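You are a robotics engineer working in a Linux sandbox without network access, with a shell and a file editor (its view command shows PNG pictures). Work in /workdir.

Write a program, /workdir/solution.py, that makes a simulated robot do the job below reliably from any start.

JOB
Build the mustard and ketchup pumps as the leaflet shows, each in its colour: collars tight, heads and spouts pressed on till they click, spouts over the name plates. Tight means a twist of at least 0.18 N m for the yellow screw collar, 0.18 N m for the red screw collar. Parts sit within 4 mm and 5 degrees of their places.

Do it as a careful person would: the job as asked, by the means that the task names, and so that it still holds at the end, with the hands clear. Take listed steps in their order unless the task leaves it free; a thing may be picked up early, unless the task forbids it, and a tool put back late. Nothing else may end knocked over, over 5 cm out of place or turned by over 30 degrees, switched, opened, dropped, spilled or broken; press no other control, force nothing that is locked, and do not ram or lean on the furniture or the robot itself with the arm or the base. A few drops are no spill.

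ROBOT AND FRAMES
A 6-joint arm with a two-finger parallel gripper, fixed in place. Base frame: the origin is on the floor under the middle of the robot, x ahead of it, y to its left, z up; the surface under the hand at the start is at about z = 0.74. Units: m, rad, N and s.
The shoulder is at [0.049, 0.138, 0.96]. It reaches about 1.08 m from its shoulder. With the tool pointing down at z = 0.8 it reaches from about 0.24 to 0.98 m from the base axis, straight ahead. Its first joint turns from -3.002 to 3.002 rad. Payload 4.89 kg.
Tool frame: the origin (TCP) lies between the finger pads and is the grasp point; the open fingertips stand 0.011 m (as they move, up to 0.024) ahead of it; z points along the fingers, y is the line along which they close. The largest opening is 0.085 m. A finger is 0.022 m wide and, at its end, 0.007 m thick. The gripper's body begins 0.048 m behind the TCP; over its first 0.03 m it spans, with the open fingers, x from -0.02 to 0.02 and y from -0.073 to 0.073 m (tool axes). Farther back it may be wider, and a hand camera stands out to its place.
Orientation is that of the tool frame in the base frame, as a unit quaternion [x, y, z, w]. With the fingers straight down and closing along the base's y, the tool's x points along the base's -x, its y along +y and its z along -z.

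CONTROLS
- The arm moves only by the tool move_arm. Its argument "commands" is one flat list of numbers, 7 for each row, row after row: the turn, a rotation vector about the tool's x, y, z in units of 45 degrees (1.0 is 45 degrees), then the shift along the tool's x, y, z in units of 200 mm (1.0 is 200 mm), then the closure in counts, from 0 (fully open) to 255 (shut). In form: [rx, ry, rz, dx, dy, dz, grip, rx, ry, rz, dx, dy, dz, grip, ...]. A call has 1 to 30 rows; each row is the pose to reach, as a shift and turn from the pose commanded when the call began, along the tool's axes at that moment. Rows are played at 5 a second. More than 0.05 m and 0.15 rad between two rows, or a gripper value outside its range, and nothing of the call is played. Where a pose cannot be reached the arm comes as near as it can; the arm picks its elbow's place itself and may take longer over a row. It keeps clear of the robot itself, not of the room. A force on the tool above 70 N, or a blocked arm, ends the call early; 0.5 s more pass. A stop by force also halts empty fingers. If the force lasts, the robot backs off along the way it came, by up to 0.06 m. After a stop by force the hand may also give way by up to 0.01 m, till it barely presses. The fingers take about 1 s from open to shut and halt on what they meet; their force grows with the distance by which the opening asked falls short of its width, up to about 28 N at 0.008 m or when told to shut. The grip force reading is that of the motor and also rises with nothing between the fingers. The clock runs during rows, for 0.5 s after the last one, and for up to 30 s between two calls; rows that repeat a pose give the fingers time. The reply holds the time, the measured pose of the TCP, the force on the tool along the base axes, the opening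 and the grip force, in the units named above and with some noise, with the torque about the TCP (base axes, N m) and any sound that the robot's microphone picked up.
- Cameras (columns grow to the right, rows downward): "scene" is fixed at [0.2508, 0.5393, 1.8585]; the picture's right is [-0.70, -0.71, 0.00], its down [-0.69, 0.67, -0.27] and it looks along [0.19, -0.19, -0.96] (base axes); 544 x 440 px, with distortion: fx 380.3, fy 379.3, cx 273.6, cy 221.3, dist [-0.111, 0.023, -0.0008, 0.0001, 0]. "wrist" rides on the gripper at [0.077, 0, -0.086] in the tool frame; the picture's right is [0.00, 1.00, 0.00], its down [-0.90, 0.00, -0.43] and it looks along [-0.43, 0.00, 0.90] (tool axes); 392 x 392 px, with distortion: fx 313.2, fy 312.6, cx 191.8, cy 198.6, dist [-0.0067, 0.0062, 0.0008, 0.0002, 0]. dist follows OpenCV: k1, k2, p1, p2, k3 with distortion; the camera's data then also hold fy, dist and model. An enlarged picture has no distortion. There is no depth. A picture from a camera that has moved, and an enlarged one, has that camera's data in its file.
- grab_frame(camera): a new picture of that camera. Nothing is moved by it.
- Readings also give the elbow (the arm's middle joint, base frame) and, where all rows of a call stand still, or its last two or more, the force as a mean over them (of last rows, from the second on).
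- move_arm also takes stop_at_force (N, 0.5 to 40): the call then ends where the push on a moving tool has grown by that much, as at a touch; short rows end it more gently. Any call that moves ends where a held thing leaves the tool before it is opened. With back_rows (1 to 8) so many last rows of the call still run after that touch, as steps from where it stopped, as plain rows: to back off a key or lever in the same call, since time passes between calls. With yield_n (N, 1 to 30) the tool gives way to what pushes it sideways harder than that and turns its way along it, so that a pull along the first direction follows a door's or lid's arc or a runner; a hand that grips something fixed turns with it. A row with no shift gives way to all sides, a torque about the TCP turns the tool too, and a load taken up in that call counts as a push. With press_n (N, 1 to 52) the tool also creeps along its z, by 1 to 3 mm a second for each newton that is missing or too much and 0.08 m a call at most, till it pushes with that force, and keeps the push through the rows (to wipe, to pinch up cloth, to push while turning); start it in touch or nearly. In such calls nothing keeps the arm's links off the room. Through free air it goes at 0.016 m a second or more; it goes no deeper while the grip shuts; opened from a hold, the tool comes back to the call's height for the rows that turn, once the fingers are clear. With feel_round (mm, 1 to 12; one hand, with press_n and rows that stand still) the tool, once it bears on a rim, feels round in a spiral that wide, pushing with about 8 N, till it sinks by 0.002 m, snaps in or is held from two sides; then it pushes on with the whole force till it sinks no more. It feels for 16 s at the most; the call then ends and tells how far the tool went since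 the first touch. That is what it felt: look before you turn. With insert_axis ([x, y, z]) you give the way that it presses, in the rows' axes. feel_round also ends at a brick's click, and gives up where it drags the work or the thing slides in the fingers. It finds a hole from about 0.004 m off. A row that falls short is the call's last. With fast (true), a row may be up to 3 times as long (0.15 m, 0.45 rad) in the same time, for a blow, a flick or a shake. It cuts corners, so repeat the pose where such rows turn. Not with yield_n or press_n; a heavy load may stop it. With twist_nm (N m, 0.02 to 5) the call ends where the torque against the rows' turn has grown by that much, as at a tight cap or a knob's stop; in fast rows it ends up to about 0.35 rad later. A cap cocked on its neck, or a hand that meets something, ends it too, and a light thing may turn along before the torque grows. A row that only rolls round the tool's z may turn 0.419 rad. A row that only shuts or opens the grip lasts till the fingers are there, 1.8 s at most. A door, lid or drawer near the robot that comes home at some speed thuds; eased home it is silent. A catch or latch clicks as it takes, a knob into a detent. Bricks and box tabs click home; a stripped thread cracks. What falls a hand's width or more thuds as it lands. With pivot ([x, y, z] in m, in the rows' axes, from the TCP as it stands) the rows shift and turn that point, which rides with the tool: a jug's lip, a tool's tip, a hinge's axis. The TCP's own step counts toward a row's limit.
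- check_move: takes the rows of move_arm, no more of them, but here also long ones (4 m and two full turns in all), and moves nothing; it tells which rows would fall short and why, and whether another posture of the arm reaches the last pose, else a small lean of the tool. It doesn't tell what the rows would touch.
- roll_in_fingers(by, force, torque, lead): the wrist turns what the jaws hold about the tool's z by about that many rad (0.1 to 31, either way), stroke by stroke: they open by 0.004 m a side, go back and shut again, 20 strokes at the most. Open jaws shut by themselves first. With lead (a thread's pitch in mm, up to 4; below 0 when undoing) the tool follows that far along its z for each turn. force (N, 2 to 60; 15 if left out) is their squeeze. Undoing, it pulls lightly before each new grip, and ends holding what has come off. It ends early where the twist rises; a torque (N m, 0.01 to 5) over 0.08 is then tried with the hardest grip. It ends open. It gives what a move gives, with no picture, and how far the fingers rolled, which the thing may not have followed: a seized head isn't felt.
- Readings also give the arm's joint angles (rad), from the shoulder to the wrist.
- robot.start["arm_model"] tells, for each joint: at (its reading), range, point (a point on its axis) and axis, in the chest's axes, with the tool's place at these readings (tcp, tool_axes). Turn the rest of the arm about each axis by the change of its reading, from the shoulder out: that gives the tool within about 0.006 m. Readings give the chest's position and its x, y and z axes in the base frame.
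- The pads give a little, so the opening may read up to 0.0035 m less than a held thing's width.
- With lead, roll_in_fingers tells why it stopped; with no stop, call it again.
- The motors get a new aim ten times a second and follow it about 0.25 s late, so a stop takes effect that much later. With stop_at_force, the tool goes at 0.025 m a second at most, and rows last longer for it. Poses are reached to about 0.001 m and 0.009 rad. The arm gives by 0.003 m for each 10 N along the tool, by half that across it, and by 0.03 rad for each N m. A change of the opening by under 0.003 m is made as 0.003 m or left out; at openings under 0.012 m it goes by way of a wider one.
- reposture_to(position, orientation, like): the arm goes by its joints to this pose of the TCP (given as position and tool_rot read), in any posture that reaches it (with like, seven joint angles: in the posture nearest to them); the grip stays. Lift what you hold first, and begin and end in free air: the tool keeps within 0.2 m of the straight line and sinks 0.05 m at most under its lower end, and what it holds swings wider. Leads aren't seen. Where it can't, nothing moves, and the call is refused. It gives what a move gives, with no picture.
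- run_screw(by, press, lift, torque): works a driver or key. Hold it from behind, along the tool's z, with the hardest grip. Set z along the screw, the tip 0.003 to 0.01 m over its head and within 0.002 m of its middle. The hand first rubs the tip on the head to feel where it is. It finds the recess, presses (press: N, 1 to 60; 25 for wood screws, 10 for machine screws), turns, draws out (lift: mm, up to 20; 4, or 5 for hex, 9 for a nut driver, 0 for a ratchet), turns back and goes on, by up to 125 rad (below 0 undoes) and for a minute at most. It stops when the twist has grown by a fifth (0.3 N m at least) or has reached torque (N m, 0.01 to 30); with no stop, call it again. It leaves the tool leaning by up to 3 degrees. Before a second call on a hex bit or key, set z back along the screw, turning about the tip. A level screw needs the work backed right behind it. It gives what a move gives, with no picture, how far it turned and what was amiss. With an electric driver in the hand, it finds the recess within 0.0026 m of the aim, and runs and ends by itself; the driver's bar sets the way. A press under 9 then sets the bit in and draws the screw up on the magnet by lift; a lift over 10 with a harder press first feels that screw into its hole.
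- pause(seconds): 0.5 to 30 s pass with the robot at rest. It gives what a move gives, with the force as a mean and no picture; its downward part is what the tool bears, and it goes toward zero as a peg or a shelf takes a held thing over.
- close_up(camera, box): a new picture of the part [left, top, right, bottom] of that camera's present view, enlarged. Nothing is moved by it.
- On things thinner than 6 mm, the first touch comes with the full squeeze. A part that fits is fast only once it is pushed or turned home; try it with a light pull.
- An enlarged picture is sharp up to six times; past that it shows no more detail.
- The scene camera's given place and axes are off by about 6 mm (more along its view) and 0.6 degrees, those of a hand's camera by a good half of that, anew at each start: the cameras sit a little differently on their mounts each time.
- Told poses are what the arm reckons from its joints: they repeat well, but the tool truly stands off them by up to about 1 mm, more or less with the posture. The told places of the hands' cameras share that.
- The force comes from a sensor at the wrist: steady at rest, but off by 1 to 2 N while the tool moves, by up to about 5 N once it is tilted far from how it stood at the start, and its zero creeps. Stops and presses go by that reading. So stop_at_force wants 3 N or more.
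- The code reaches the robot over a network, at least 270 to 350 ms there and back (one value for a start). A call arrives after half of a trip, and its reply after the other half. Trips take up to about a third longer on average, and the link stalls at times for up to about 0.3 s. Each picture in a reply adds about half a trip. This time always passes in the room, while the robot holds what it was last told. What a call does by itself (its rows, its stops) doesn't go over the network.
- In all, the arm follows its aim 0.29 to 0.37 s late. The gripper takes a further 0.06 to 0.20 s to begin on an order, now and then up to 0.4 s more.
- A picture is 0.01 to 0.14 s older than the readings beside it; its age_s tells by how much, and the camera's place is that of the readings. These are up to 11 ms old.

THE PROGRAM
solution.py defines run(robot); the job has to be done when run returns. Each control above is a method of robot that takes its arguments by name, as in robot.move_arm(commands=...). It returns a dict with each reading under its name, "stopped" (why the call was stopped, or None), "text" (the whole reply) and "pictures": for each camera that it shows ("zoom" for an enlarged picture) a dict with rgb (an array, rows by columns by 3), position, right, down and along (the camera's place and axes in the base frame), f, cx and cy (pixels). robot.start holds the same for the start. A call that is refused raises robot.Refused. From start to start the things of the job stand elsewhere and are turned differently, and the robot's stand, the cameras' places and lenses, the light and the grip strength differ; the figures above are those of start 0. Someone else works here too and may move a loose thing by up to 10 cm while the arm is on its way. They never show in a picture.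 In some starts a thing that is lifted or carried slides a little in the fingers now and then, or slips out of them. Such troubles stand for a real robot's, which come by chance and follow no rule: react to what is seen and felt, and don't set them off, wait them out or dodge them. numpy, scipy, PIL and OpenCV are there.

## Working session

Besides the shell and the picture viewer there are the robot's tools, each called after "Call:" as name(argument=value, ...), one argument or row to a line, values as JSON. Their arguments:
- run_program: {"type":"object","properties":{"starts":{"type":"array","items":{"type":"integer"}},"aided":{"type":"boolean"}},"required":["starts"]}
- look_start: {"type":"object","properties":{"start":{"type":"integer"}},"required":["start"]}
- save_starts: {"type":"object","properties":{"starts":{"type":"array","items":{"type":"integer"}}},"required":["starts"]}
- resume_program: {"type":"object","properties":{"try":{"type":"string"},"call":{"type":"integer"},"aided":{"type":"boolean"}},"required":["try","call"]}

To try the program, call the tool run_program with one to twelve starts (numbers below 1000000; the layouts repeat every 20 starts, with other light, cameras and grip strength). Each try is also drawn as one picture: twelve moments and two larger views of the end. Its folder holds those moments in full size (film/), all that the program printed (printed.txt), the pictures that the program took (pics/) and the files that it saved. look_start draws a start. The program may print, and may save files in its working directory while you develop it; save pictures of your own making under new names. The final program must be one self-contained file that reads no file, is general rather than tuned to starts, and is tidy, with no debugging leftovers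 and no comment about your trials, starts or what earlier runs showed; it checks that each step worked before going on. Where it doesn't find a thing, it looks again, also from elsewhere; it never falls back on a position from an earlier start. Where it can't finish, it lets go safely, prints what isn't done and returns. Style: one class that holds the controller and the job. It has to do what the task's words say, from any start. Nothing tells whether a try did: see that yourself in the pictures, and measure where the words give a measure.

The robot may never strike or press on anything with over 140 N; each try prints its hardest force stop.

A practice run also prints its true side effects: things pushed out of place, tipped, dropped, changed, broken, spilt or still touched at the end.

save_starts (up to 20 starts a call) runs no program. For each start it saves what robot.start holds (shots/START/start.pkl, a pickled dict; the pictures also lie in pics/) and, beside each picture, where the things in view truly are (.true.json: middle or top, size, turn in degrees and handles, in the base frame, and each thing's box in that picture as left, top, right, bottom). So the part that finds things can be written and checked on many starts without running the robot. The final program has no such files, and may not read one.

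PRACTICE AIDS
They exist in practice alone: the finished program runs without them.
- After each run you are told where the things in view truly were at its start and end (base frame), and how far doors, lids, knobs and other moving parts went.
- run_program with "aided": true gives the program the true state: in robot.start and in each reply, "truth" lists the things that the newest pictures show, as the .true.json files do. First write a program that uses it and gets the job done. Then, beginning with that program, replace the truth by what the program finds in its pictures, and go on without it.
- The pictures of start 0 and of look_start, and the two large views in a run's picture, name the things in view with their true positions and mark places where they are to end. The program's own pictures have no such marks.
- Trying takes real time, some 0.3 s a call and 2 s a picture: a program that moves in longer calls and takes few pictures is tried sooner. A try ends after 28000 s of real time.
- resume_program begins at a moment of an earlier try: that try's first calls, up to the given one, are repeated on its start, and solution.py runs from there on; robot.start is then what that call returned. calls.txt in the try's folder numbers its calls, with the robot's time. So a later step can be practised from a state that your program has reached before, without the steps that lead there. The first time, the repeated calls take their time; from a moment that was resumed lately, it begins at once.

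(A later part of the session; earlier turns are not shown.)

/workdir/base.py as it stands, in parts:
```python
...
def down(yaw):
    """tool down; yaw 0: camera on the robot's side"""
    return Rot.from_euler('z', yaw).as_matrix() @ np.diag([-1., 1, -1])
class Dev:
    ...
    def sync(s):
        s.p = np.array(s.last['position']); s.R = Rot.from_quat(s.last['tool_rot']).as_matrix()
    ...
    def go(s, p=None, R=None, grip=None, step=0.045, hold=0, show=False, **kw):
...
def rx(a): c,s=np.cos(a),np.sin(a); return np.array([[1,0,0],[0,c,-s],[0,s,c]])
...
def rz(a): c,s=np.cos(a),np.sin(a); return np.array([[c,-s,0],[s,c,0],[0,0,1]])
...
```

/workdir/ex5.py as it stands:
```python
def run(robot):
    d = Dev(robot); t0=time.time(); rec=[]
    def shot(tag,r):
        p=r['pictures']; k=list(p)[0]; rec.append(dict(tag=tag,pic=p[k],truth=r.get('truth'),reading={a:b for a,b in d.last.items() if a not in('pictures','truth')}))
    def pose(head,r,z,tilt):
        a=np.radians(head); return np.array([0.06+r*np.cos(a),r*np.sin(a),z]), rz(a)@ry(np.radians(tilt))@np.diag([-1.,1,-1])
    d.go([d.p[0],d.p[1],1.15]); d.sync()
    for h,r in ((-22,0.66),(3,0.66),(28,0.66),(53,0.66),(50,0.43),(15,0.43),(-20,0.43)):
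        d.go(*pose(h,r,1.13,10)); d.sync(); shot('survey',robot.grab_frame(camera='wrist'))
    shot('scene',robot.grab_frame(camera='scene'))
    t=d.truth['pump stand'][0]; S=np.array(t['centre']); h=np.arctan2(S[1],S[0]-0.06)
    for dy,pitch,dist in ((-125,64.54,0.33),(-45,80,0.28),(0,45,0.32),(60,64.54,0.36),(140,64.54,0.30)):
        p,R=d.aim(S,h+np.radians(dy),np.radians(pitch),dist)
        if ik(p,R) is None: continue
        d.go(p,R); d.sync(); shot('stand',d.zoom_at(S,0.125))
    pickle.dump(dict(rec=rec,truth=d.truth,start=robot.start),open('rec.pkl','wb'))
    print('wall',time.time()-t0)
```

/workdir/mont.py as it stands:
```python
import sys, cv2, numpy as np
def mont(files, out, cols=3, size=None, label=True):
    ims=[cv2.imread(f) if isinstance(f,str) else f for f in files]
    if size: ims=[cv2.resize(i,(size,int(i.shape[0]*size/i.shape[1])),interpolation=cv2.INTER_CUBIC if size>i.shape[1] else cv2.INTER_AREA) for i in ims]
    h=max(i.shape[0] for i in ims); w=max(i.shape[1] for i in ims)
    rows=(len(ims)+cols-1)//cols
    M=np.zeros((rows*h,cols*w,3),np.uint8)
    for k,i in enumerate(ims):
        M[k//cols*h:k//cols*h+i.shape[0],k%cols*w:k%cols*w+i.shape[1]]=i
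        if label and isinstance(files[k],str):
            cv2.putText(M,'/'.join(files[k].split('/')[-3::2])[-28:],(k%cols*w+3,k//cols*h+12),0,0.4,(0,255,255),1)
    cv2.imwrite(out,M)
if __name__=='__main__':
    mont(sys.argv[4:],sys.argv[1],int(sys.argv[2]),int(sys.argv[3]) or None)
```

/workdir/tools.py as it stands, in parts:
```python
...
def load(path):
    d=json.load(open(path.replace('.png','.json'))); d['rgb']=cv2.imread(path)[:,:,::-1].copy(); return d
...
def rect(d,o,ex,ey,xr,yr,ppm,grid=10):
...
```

```bash
cd /workdir; ls -la --time-style=full-iso runs/012*/solution.py runs/012*/rec.pkl | awk '{print $7,$9}'; ls runs/012_start101/pics
```

```text
02:55:30.953929212 runs/012_start101/rec.pkl
02:55:05.379078013 runs/012_start101/solution.py
02:54:57.617930709 runs/012_start102/rec.pkl
02:54:28.140111617 runs/012_start102/solution.py
02:55:30.397929237 runs/012_start107/rec.pkl
02:55:04.896184633 runs/012_start107/solution.py
02:55:00.573930576 runs/012_start108/rec.pkl
02:54:28.437361425 runs/012_start108/solution.py
02:55:29.425929280 runs/012_start111/rec.pkl
02:55:05.408192068 runs/012_start111/solution.py
02:54:59.773930612 runs/012_start114/rec.pkl
02:54:29.063691374 runs/012_start114/solution.py
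02:55:29.345929284 runs/012_start117/rec.pkl
02:55:04.743551465 runs/012_start117/solution.py
02:55:00.893930562 runs/012_start119/rec.pkl
02:54:29.497784677 runs/012_start119/solution.py
000_scene.json
000_scene.png
000_wrist.json
000_wrist.png
003_wrist.json
003_wrist.png
006_wrist.json
006_wrist.png
008_wrist.json
008_wrist.png
011_wrist.json
011_wrist.png
013_wrist.json
013_wrist.png
016_wrist.json
016_wrist.png
018_wrist.json
018_wrist.png
019_scene.json
019_scene.png
021_zoom.json
021_zoom.png
024_zoom.json
024_zoom.png
026_zoom.json
026_zoom.png
029_zoom.json
029_zoom.png
031_zoom.json
031_zoom.png
```

```bash
cd /workdir; python3 - <<'EOF'
import pickle
from mont import mont
ims=[]
for s in (101,108,111,114):
    rec=pickle.load(open(f'runs/012_start{s}/rec.pkl','rb'))['rec']
    ims+=[r['pic']['rgb'][:,:,::-1] for r in rec if r['tag']=='survey'][:5]
mont(ims,'v/a.png',5)
EOF
```

```text
(no output)
```

View /workdir/v/a.png

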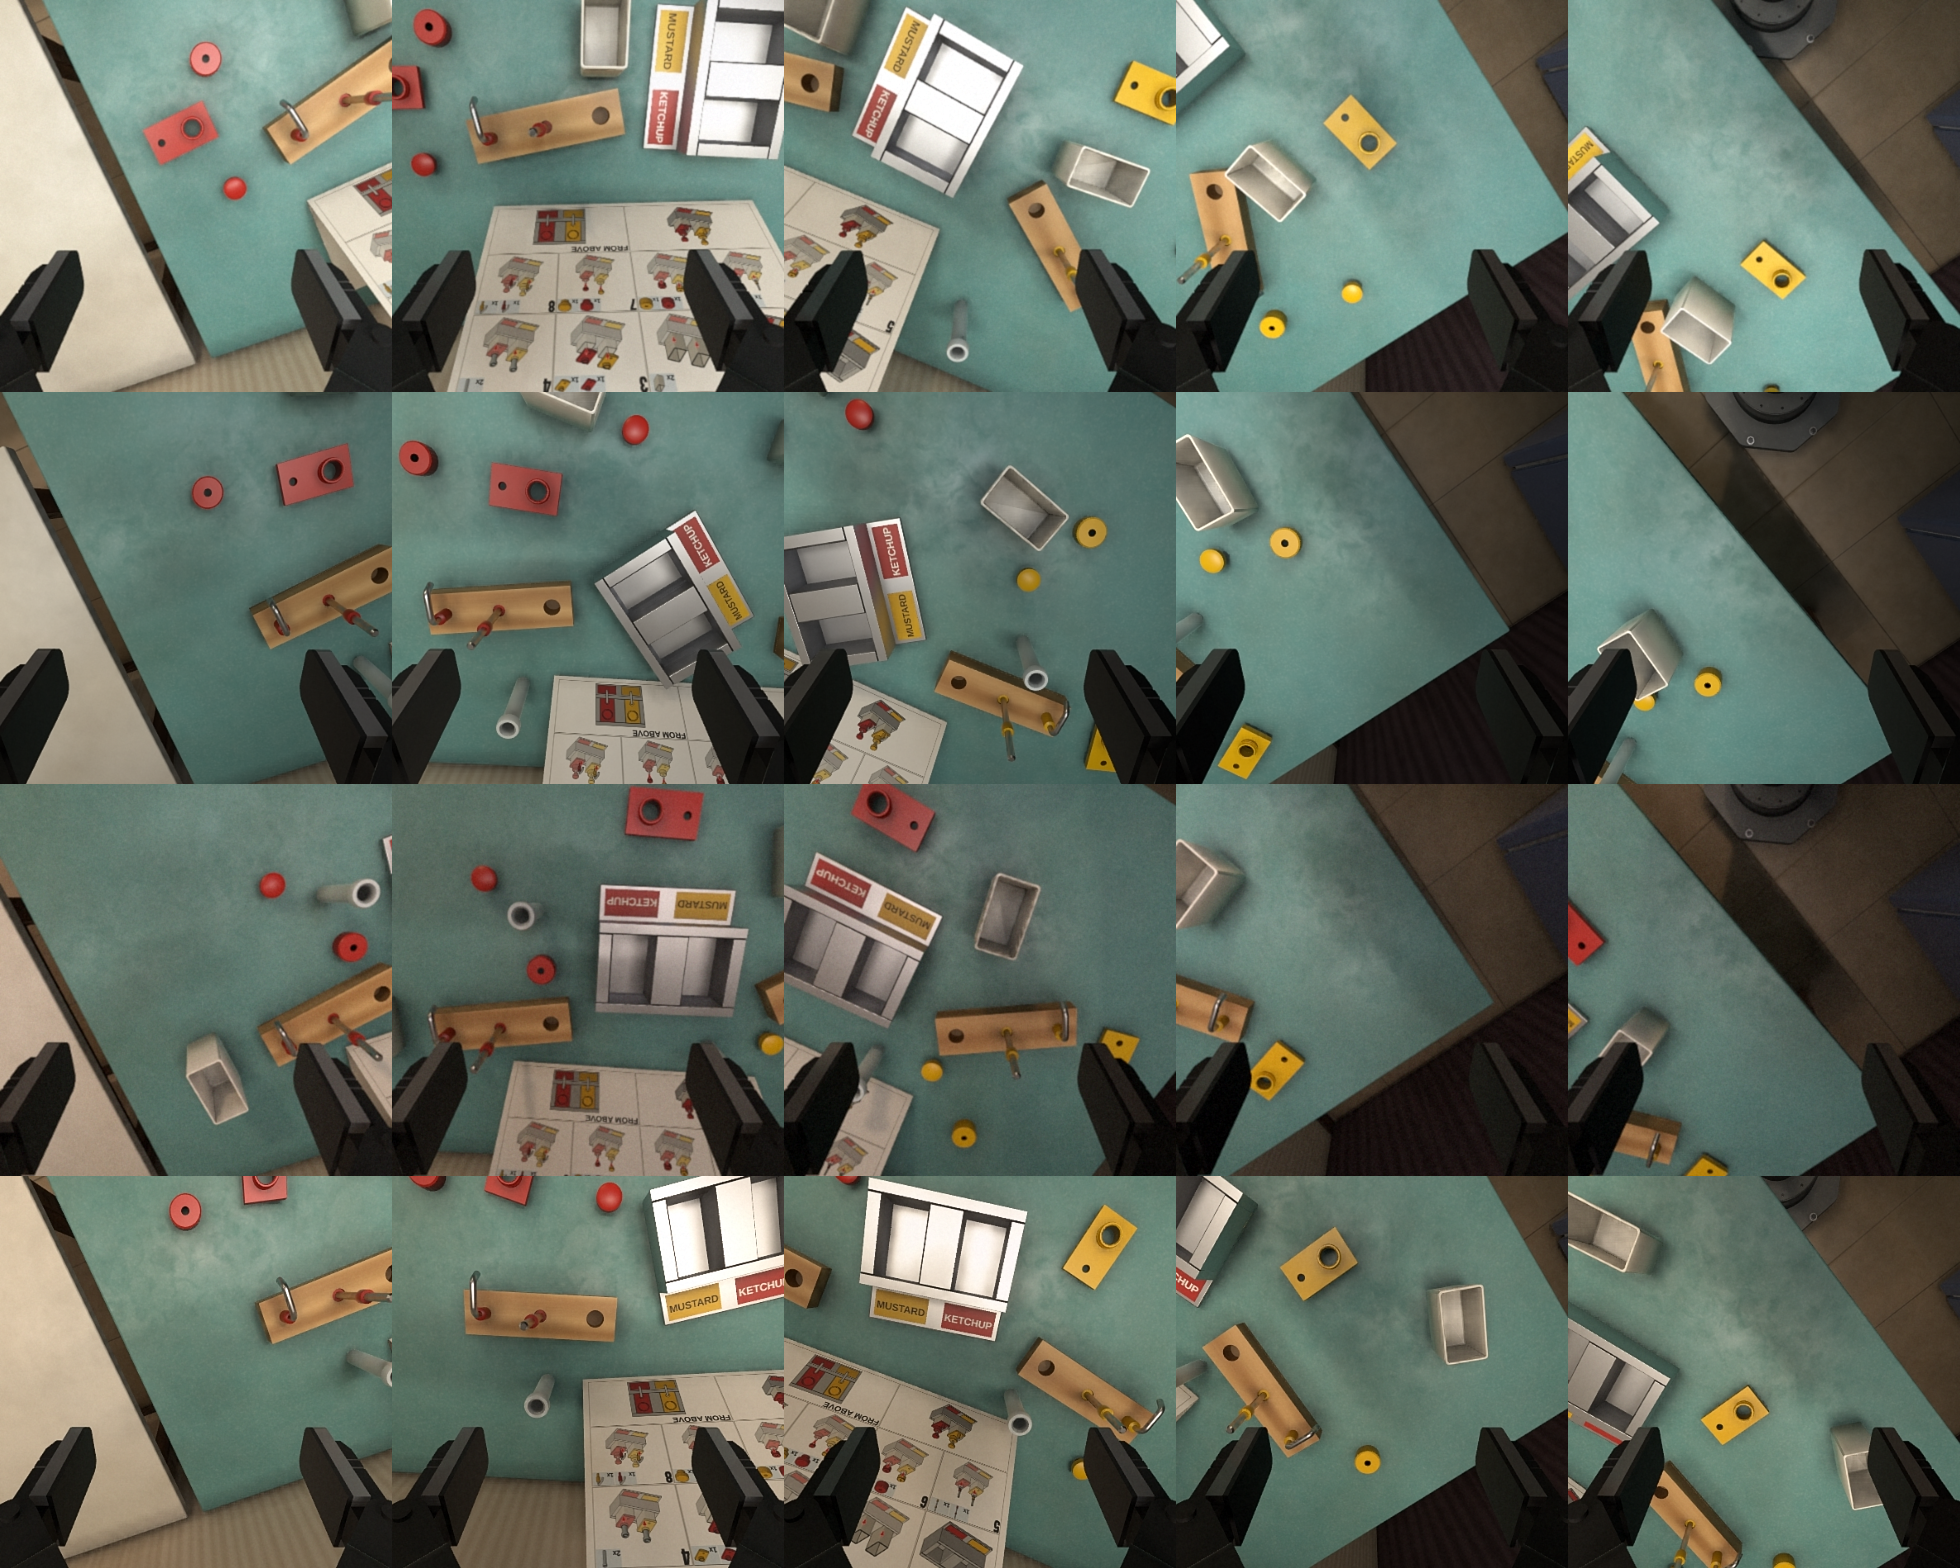

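```bash
cd /workdir; cat > ex6.py <<'EOF'
def run(robot):
    d = Dev(robot); rec=[]
    c=robot.start['pictures']['scene']
    def scene(tag,P,half):
        q=np.array([c['right'],c['down'],c['along']])@(np.array(P)-c['position']); u=c['cx']+c['f']*q[0]/q[2]; v=c['cy']+c['f']*q[1]/q[2]; h=max(37,c['f']*half/q[2])
        r=robot.close_up(camera='scene',box=[int(u-h*1.24),int(v-h),int(u+h*1.24),int(v+h)]); rec.append(dict(tag=tag,pic=r['pictures']['zoom'],p=d.p,R=d.R))
    def T(n,i=0):
        t=sorted(d.truth[n],key=lambda t:t['centre'][1])[i]; return np.array(t['centre']),np.radians(t['yaw'])
    P=np.array([0.52,0.52,1.02]); tilt=rx(np.radians(35))
    def show(psi):
        return rx(np.radians(30))@down(np.radians(psi))
    d.go([0.52,0.4,1.05],hold=1); d.sync()
    for psi,g in ((0,0),(90,0),(90,140),(90,255)):
        d.go(P,show(psi),grip=g,hold=5); d.sync(); scene(f'hand{psi}_{g}',d.p-0.075*d.R[:,2],0.125)
    for n,i,z,off,w in (('yellow plunger',0,0.9,0,0.06),('yellow spout',0,0.818,0.024,0.03),('pump barrel',1,0.875,0,0.05),('yellow pump plate',0,0.763,0,0.02)):
        p,y=T(n,i); p=p+rz(y)@[0,off,0]; psi=(y+np.pi/2+np.pi/2)%np.pi-np.pi/2 if 'barrel' not in n else 0
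        d.go([d.p[0],d.p[1],1.06]); d.go([p[0],p[1],1.06],down(psi),grip=0 if 'plate' in n else 100); d.sync(); d.go([p[0],p[1],z]); d.go(grip=255); d.sync(); a=d.p.copy(); A=d.R.copy()
        d.go([p[0],p[1],1.07]); d.sync()
        for psi in (0,90) if 'plate' in n else (0,) if 'spout' in n else (90,):
            d.go(P+[0,0,0.04],show(psi),hold=2); d.sync(); scene(n,d.p+w*d.R[:,2],0.09)
        d.go([p[0],p[1],1.07],A); d.sync(); d.go(a+[0,0,0.04],A); d.sync(); d.go(a+[0,0,0.001],stop_at_force=5); d.go(grip=0 if 'plate' in n else 100)
    pickle.dump(rec,open('rec.pkl','wb'))
EOF
cat base.py ex6.py > solution.py
```

```text
(no output)
```

Call:
run_program(
  starts=[18],
  aided=true,
)

```text
start 18: the program crashed; ended at 41 s after 22 calls; force stops 0; side effects: none; picture: runs/013_start18/film.png
truly, at the start (base frame, m): pump stand middle [0.713, 0.231, 0.771], turned -91.0 degrees; sauce well middle [0.518, 0.502, 0.787], turned 26.0 degrees; yellow pump plate middle [0.532, 0.365, 0.755], turned -66.0 degrees; pump barrel middle [0.573, 0.241, 0.799], turned 137.0 degrees; yellow plunger middle [0.713, 0.537, 0.822], turned -84.0 degrees; sauce well middle [0.743, -0.23, 0.787], turned -73.0 degrees; red pump plate middle [0.551, -0.052, 0.755], turned 90.0 degrees; pump barrel middle [0.872, -0.037, 0.799], turned 50.0 degrees; red plunger middle [0.763, -0.024, 0.822], turned -96.0 degrees; yellow screw collar middle [0.662, 0.713, 0.752], turned -72.0 degrees; yellow pump head middle [0.746, 0.374, 0.753], turned -70.0 degrees; yellow spout middle [0.68, 0.614, 0.788], turned -84.0 degrees; red screw collar middle [0.608, 0.034, 0.752], turned -176.0 degrees; red pump head middle [0.597, -0.142, 0.753], turned -172.0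 degrees; red spout middle [0.73, -0.101, 0.788], turned -96.0 degrees; drying block middle [0.713, 0.537, 0.757], turned -84.0 degrees
truly, at the end (base frame, m): pump stand middle [0.713, 0.231, 0.771], turned -91.0 degrees; sauce well middle [0.518, 0.502, 0.787], turned 26.0 degrees; yellow pump plate middle [0.532, 0.365, 0.755], turned -66.0 degrees; pump barrel middle [0.573, 0.241, 0.799], turned 137.0 degrees; yellow plunger middle [0.713, 0.538, 0.822], turned -84.0 degrees; sauce well middle [0.743, -0.23, 0.787], turned -73.0 degrees; red pump plate middle [0.551, -0.052, 0.755], turned 90.0 degrees; pump barrel middle [0.872, -0.037, 0.799], turned 50.0 degrees; red plunger middle [0.763, -0.024, 0.822], turned -96.0 degrees; yellow screw collar middle [0.662, 0.713, 0.752], turned -72.0 degrees; yellow pump head middle [0.746, 0.374, 0.753], turned -70.0 degrees; yellow spout middle [0.68, 0.614, 0.788], turned -84.0 degrees; red screw collar middle [0.608, 0.034, 0.752], turned -176.0 degrees; red pump head middle [0.597, -0.142, 0.753], turned -172.0 degrees; red spout middle [0.73, -0.101, 0.788], turned -96.0 degrees; drying block middle [0.713, 0.537, 0.757], turned -84.0 degrees
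Traceback (most recent call last):
  File "solution.py", line 86, in run
    d.go([d.p[0],d.p[1],1.06]); d.go([p[0],p[1],1.06],down(psi),grip=0 if 'plate' in n else 100); d.sync(); d.go([p[0],p[1],z]); d.go(grip=255); d.sync(); a=d.p.copy(); A=d.R.copy()
                                ~~~~^^^^^^^^^^^^^^^^^^^^^^^^^^^^^^^^^^^^^^^^^^^^^^^^^^^^^^^^^^^^
  File "solution.py", line 34, in go
    if 'out of reach' in r['text']: raise RuntimeError(r['text'])
                                    ^^^^^^^^^^^^^^^^^^^^^^^^^^^^^
RuntimeError: t: 40.9
position: [0.7101, 0.5565, 1.0595]
tool_rot: [-0.053, 0.999, 0.005, 0.002]
contact_force: [-0.5, 0.2, -0.1]
wrist_torque: [-0.04, -0.08, 0.0]
grip_width: 0.052
gripper_force: 0.1
joint angles: [0.548, 1.131, 0.0, 0.019, 1.161, 1.564, 0.442]
elbow: [0.385, 0.2069, 1.1408]
out of reach, approached as far as the arm can: row 1 (row 1: joint 3 at its end (1 is at the shoulder); short by 0.021 m and 0.0 rad)
joints allow a turn about the tool's z of: [2.618, -3.491]
chest position: [-0.0002, -0.0001, 0.96]
chest axes: [[1.0, 0.0001, 0.0], [-0.0001, 1.0, 0.0], [0.0, 0.0, 1.0]]
```

```bash
cd /workdir; python3 - <<'EOF'
import pickle
from tools import *
from mont import mont
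rec=pickle.load(open('runs/013_start18/rec.pkl','rb'))
ims=[]
for r in rec:
    R=r['R']; v=np.array(r['pic']['position'])-r['p']; k=0 if abs(v@R[:,1])>abs(v@R[:,0]) else 1
    print(r['tag'],k,R.T@v)
    if 'hand' in r['tag']: ims.append(rect(r['pic'],r['p'],R[:,k],-R[:,2],(-115,115),(-40,200),2,20))
    else: ims.append(rect(r['pic'],r['p'],R[:,k],-R[:,2],(-75,75),(-160,20),3,10))
mont(ims[:4],'v/a.png',4); mont(ims[4:],'v/b.png',5)
EOF
```

```text
Traceback (most recent call last):
  File "<stdin>", line 4, in <module>
FileNotFoundError: [Errno 2] No such file or directory: 'runs/013_start18/rec.pkl'
```

View /workdir/v/a.png

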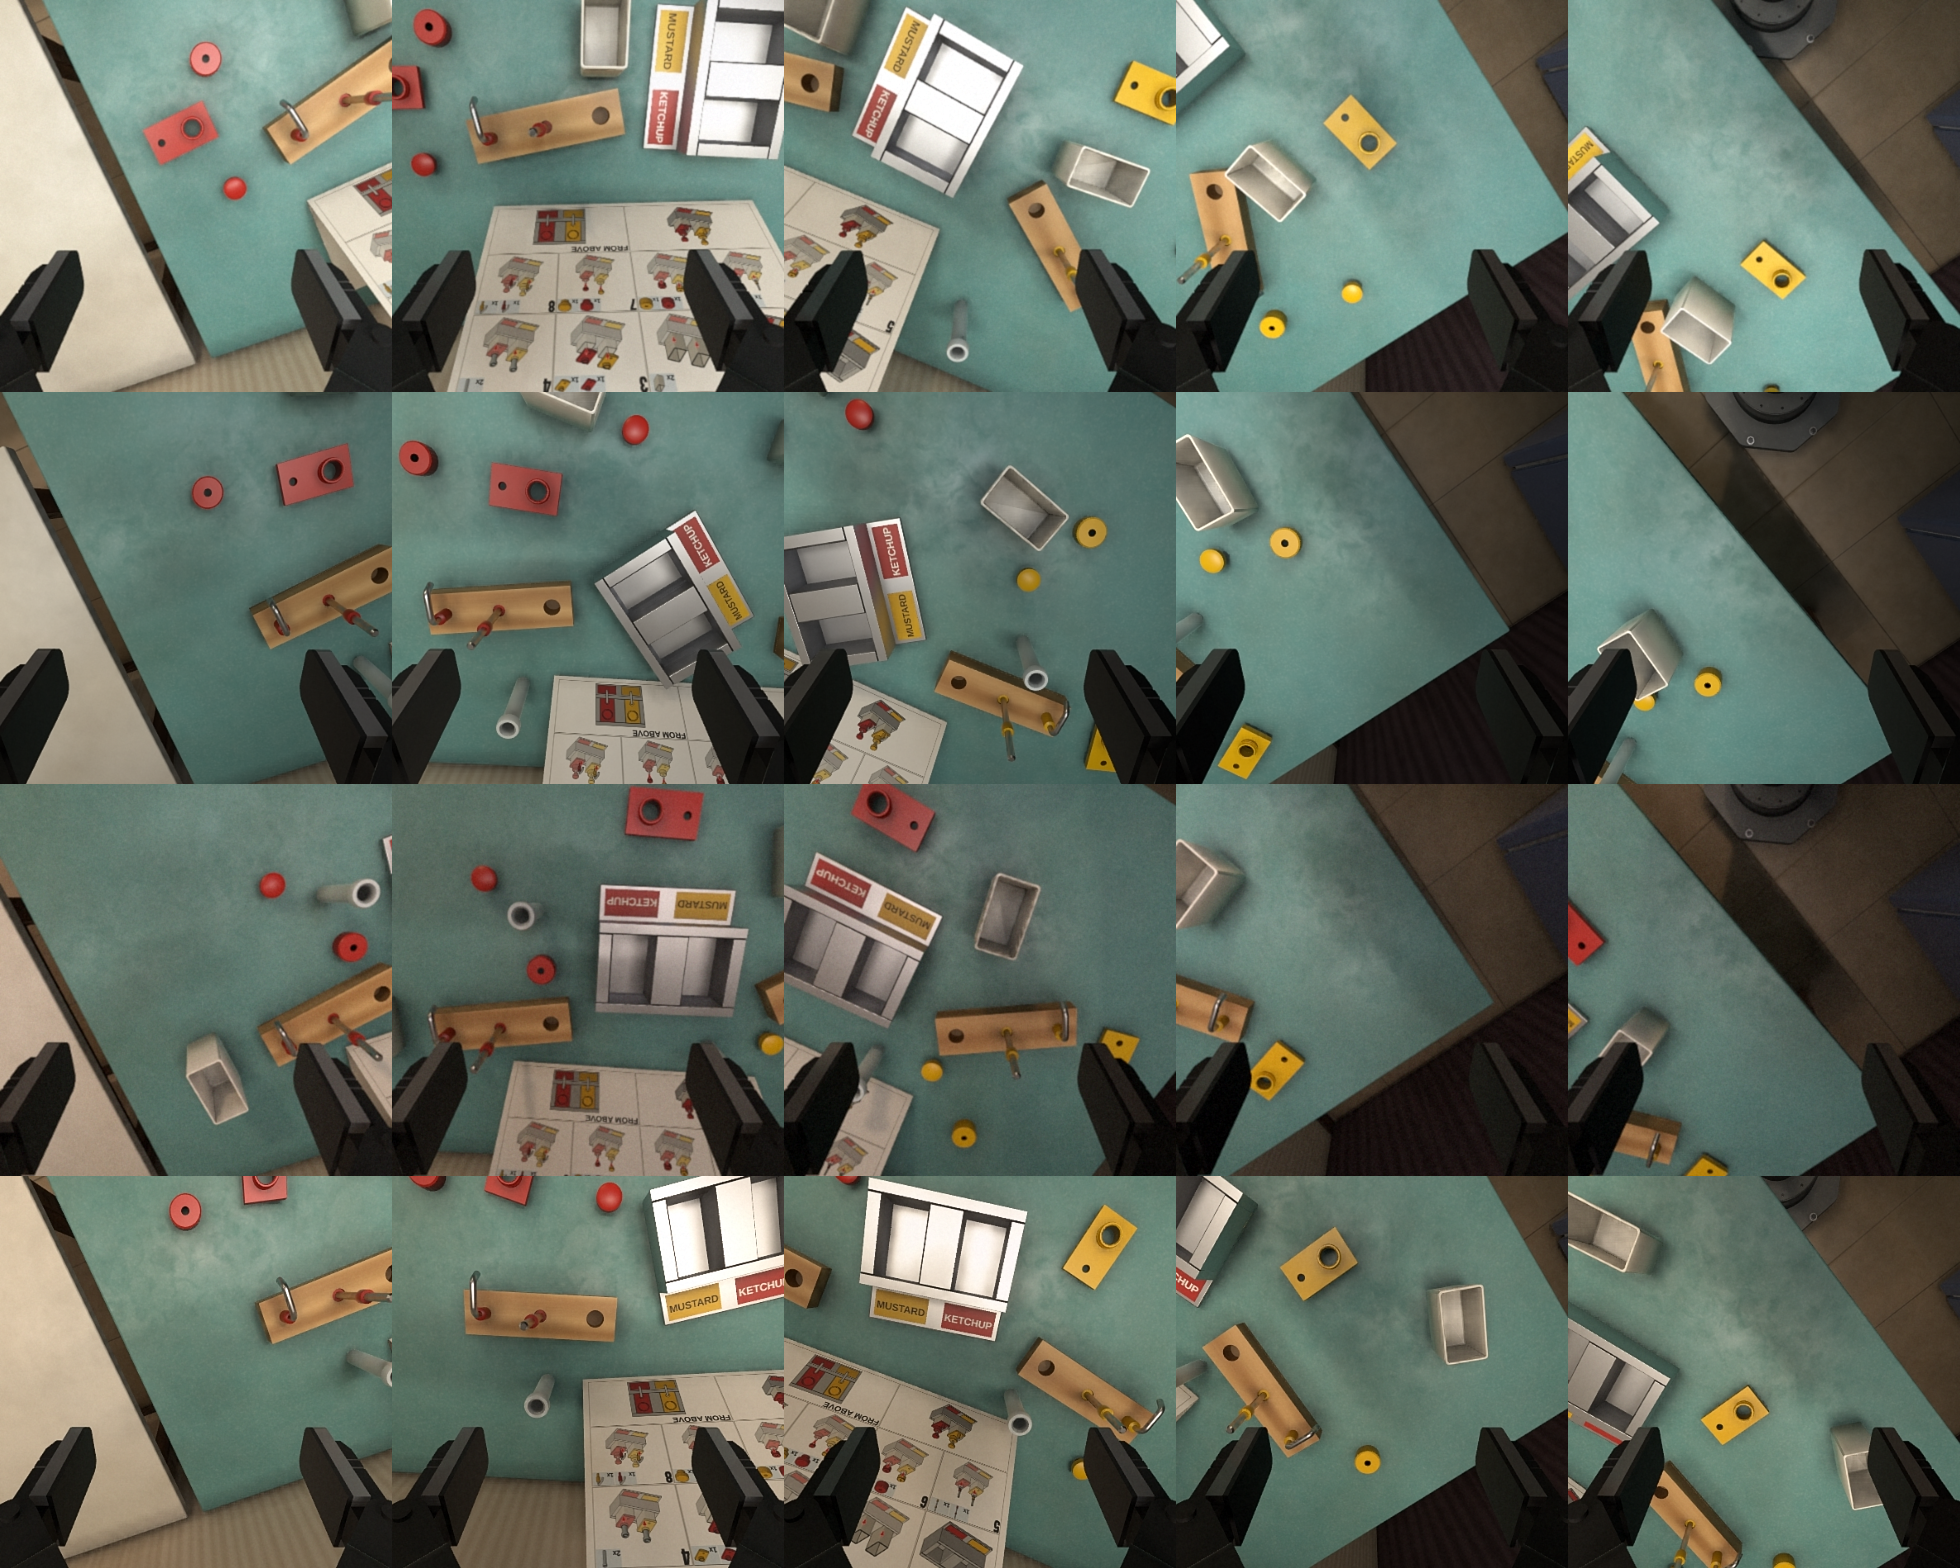

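View /workdir/v/b.png

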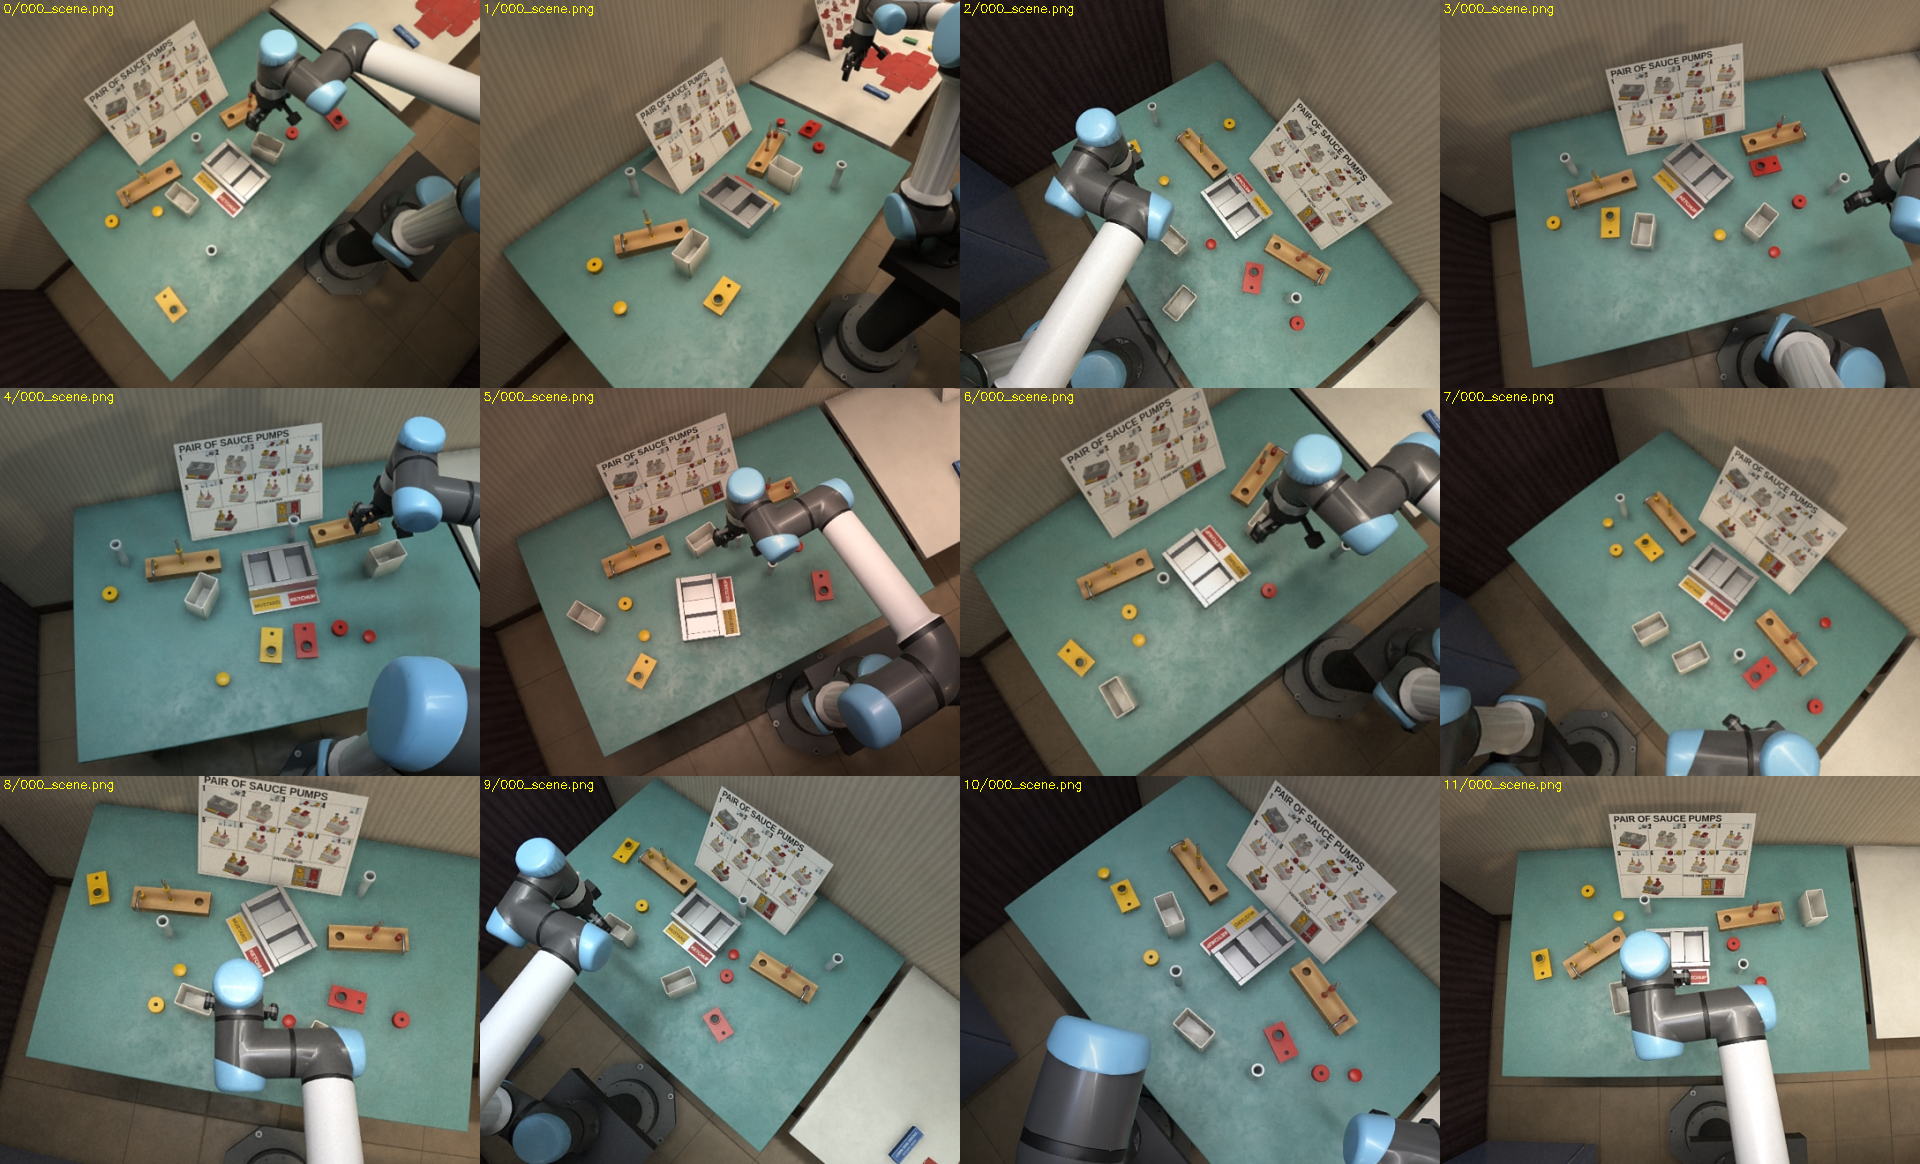

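```bash
cd /workdir; sed -i 's/1\.06\]/0.97]/g; s/1\.07\]/(1.04 if "plunger" in n else 0.98)]/g' ex6.py; sed -i 's/,R=d.R))/,R=d.R)); pickle.dump(rec,open("rec.pkl","wb"))/' ex6.py; cat base.py ex6.py > solution.py
```

```text
(no output)
```

Call:
run_program(
  starts=[18],
  aided=true,
)

```text
start 18: the program crashed; ended at 41 s after 22 calls; force stops 0; side effects: none; picture: runs/014_start18/film.png
truly, at the start (base frame, m): pump stand middle [0.713, 0.231, 0.771], turned -91.0 degrees; sauce well middle [0.518, 0.502, 0.787], turned 26.0 degrees; yellow pump plate middle [0.532, 0.365, 0.755], turned -66.0 degrees; pump barrel middle [0.573, 0.241, 0.799], turned 137.0 degrees; yellow plunger middle [0.713, 0.537, 0.822], turned -84.0 degrees; sauce well middle [0.743, -0.23, 0.787], turned -73.0 degrees; red pump plate middle [0.551, -0.052, 0.755], turned 90.0 degrees; pump barrel middle [0.872, -0.037, 0.799], turned 50.0 degrees; red plunger middle [0.763, -0.024, 0.822], turned -96.0 degrees; yellow screw collar middle [0.662, 0.713, 0.752], turned -72.0 degrees; yellow pump head middle [0.746, 0.374, 0.753], turned -70.0 degrees; yellow spout middle [0.68, 0.614, 0.788], turned -84.0 degrees; red screw collar middle [0.608, 0.034, 0.752], turned -176.0 degrees; red pump head middle [0.597, -0.142, 0.753], turned -172.0 degrees; red spout middle [0.73, -0.101, 0.788], turned -96.0 degrees; drying block middle [0.713, 0.537, 0.757], turned -84.0 degrees
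truly, at the end (base frame, m): pump stand middle [0.713, 0.231, 0.771], turned -91.0 degrees; sauce well middle [0.518, 0.502, 0.787], turned 26.0 degrees; yellow pump plate middle [0.532, 0.365, 0.755], turned -66.0 degrees; pump barrel middle [0.573, 0.241, 0.799], turned 137.0 degrees; yellow plunger middle [0.713, 0.537, 0.822], turned -84.0 degrees; sauce well middle [0.743, -0.23, 0.787], turned -73.0 degrees; red pump plate middle [0.551, -0.052, 0.755], turned 90.0 degrees; pump barrel middle [0.872, -0.037, 0.799], turned 50.0 degrees; red plunger middle [0.763, -0.024, 0.822], turned -96.0 degrees; yellow screw collar middle [0.662, 0.713, 0.752], turned -72.0 degrees; yellow pump head middle [0.746, 0.374, 0.753], turned -70.0 degrees; yellow spout middle [0.68, 0.614, 0.788], turned -84.0 degrees; red screw collar middle [0.608, 0.034, 0.752], turned -176.0 degrees; red pump head middle [0.597, -0.142, 0.753], turned -172.0 degrees; red spout middle [0.73, -0.101, 0.788], turned -96.0 degrees; drying block middle [0.713, 0.537, 0.757], turned -84.0 degrees
Traceback (most recent call last):
  File "solution.py", line 86, in run
    d.go([d.p[0],d.p[1],0.97]); d.go([p[0],p[1],0.97],down(psi),grip=0 if 'plate' in n else 100); d.sync(); d.go([p[0],p[1],z]); d.go(grip=255); d.sync(); a=d.p.copy(); A=d.R.copy()
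                                ~~~~^^^^^^^^^^^^^^^^^^^^^^^^^^^^^^^^^^^^^^^^^^^^^^^^^^^^^^^^^^^^
  File "solution.py", line 34, in go
    if 'out of reach' in r['text']: raise RuntimeError(r['text'])
                                    ^^^^^^^^^^^^^^^^^^^^^^^^^^^^^
RuntimeError: t: 41.0
position: [0.7045, 0.6103, 0.9698]
tool_rot: [-0.051, 0.999, 0.0, 0.002]
contact_force: [0.1, 0.1, -0.1]
wrist_torque: [-0.03, 0.01, 0.0]
grip_width: 0.052
gripper_force: 0.0
joint angles: [0.607, 1.227, 0.0, 0.063, 1.293, 1.573, 0.504]
elbow: [0.3853, 0.2338, 1.103]
out of reach, approached as far as the arm can: row 2 (row 2: joint 3 at its end (1 is at the shoulder); short by 0.006 m and 0.0 rad)
joints allow a turn about the tool's z of: [2.443, -3.491]
chest position: [-0.0002, -0.0001, 0.96]
chest axes: [[1.0, 0.0, 0.0], [0.0, 1.0, 0.0], [0.0, 0.0, 1.0]]
```

```bash
cd /workdir; python3 - <<'EOF'
import pickle
from tools import *
from mont import mont
rec=pickle.load(open('runs/014_start18/rec.pkl','rb'))
ims=[]
for r in rec:
    R=r['R']; v=np.array(r['pic']['position'])-r['p']; k=0 if abs(v@R[:,1])>abs(v@R[:,0]) else 1
    print(r['tag'],k,R.T@v)
    if 'hand' in r['tag']: ims.append(rect(r['pic'],r['p'],R[:,k],-R[:,2],(-115,115),(-40,200),2,20))
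    else: ims.append(rect(r['pic'],r['p'],R[:,k],-R[:,2],(-65,65),(-160,20),3,10))
mont(ims[:4],'v/h1.png',4); mont(ims[4:],'v/h2.png',5)
EOF
```

```text
hand0_0 0 [ 0.0063  0.6994 -0.0425]
hand90_0 1 [-0.6997  0.005  -0.0378]
hand90_140 1 [-0.6998  0.0051 -0.0377]
hand90_255 1 [-0.6993  0.0055 -0.0419]
yellow plunger 1 [-0.6794  0.006  -0.009 ]
```

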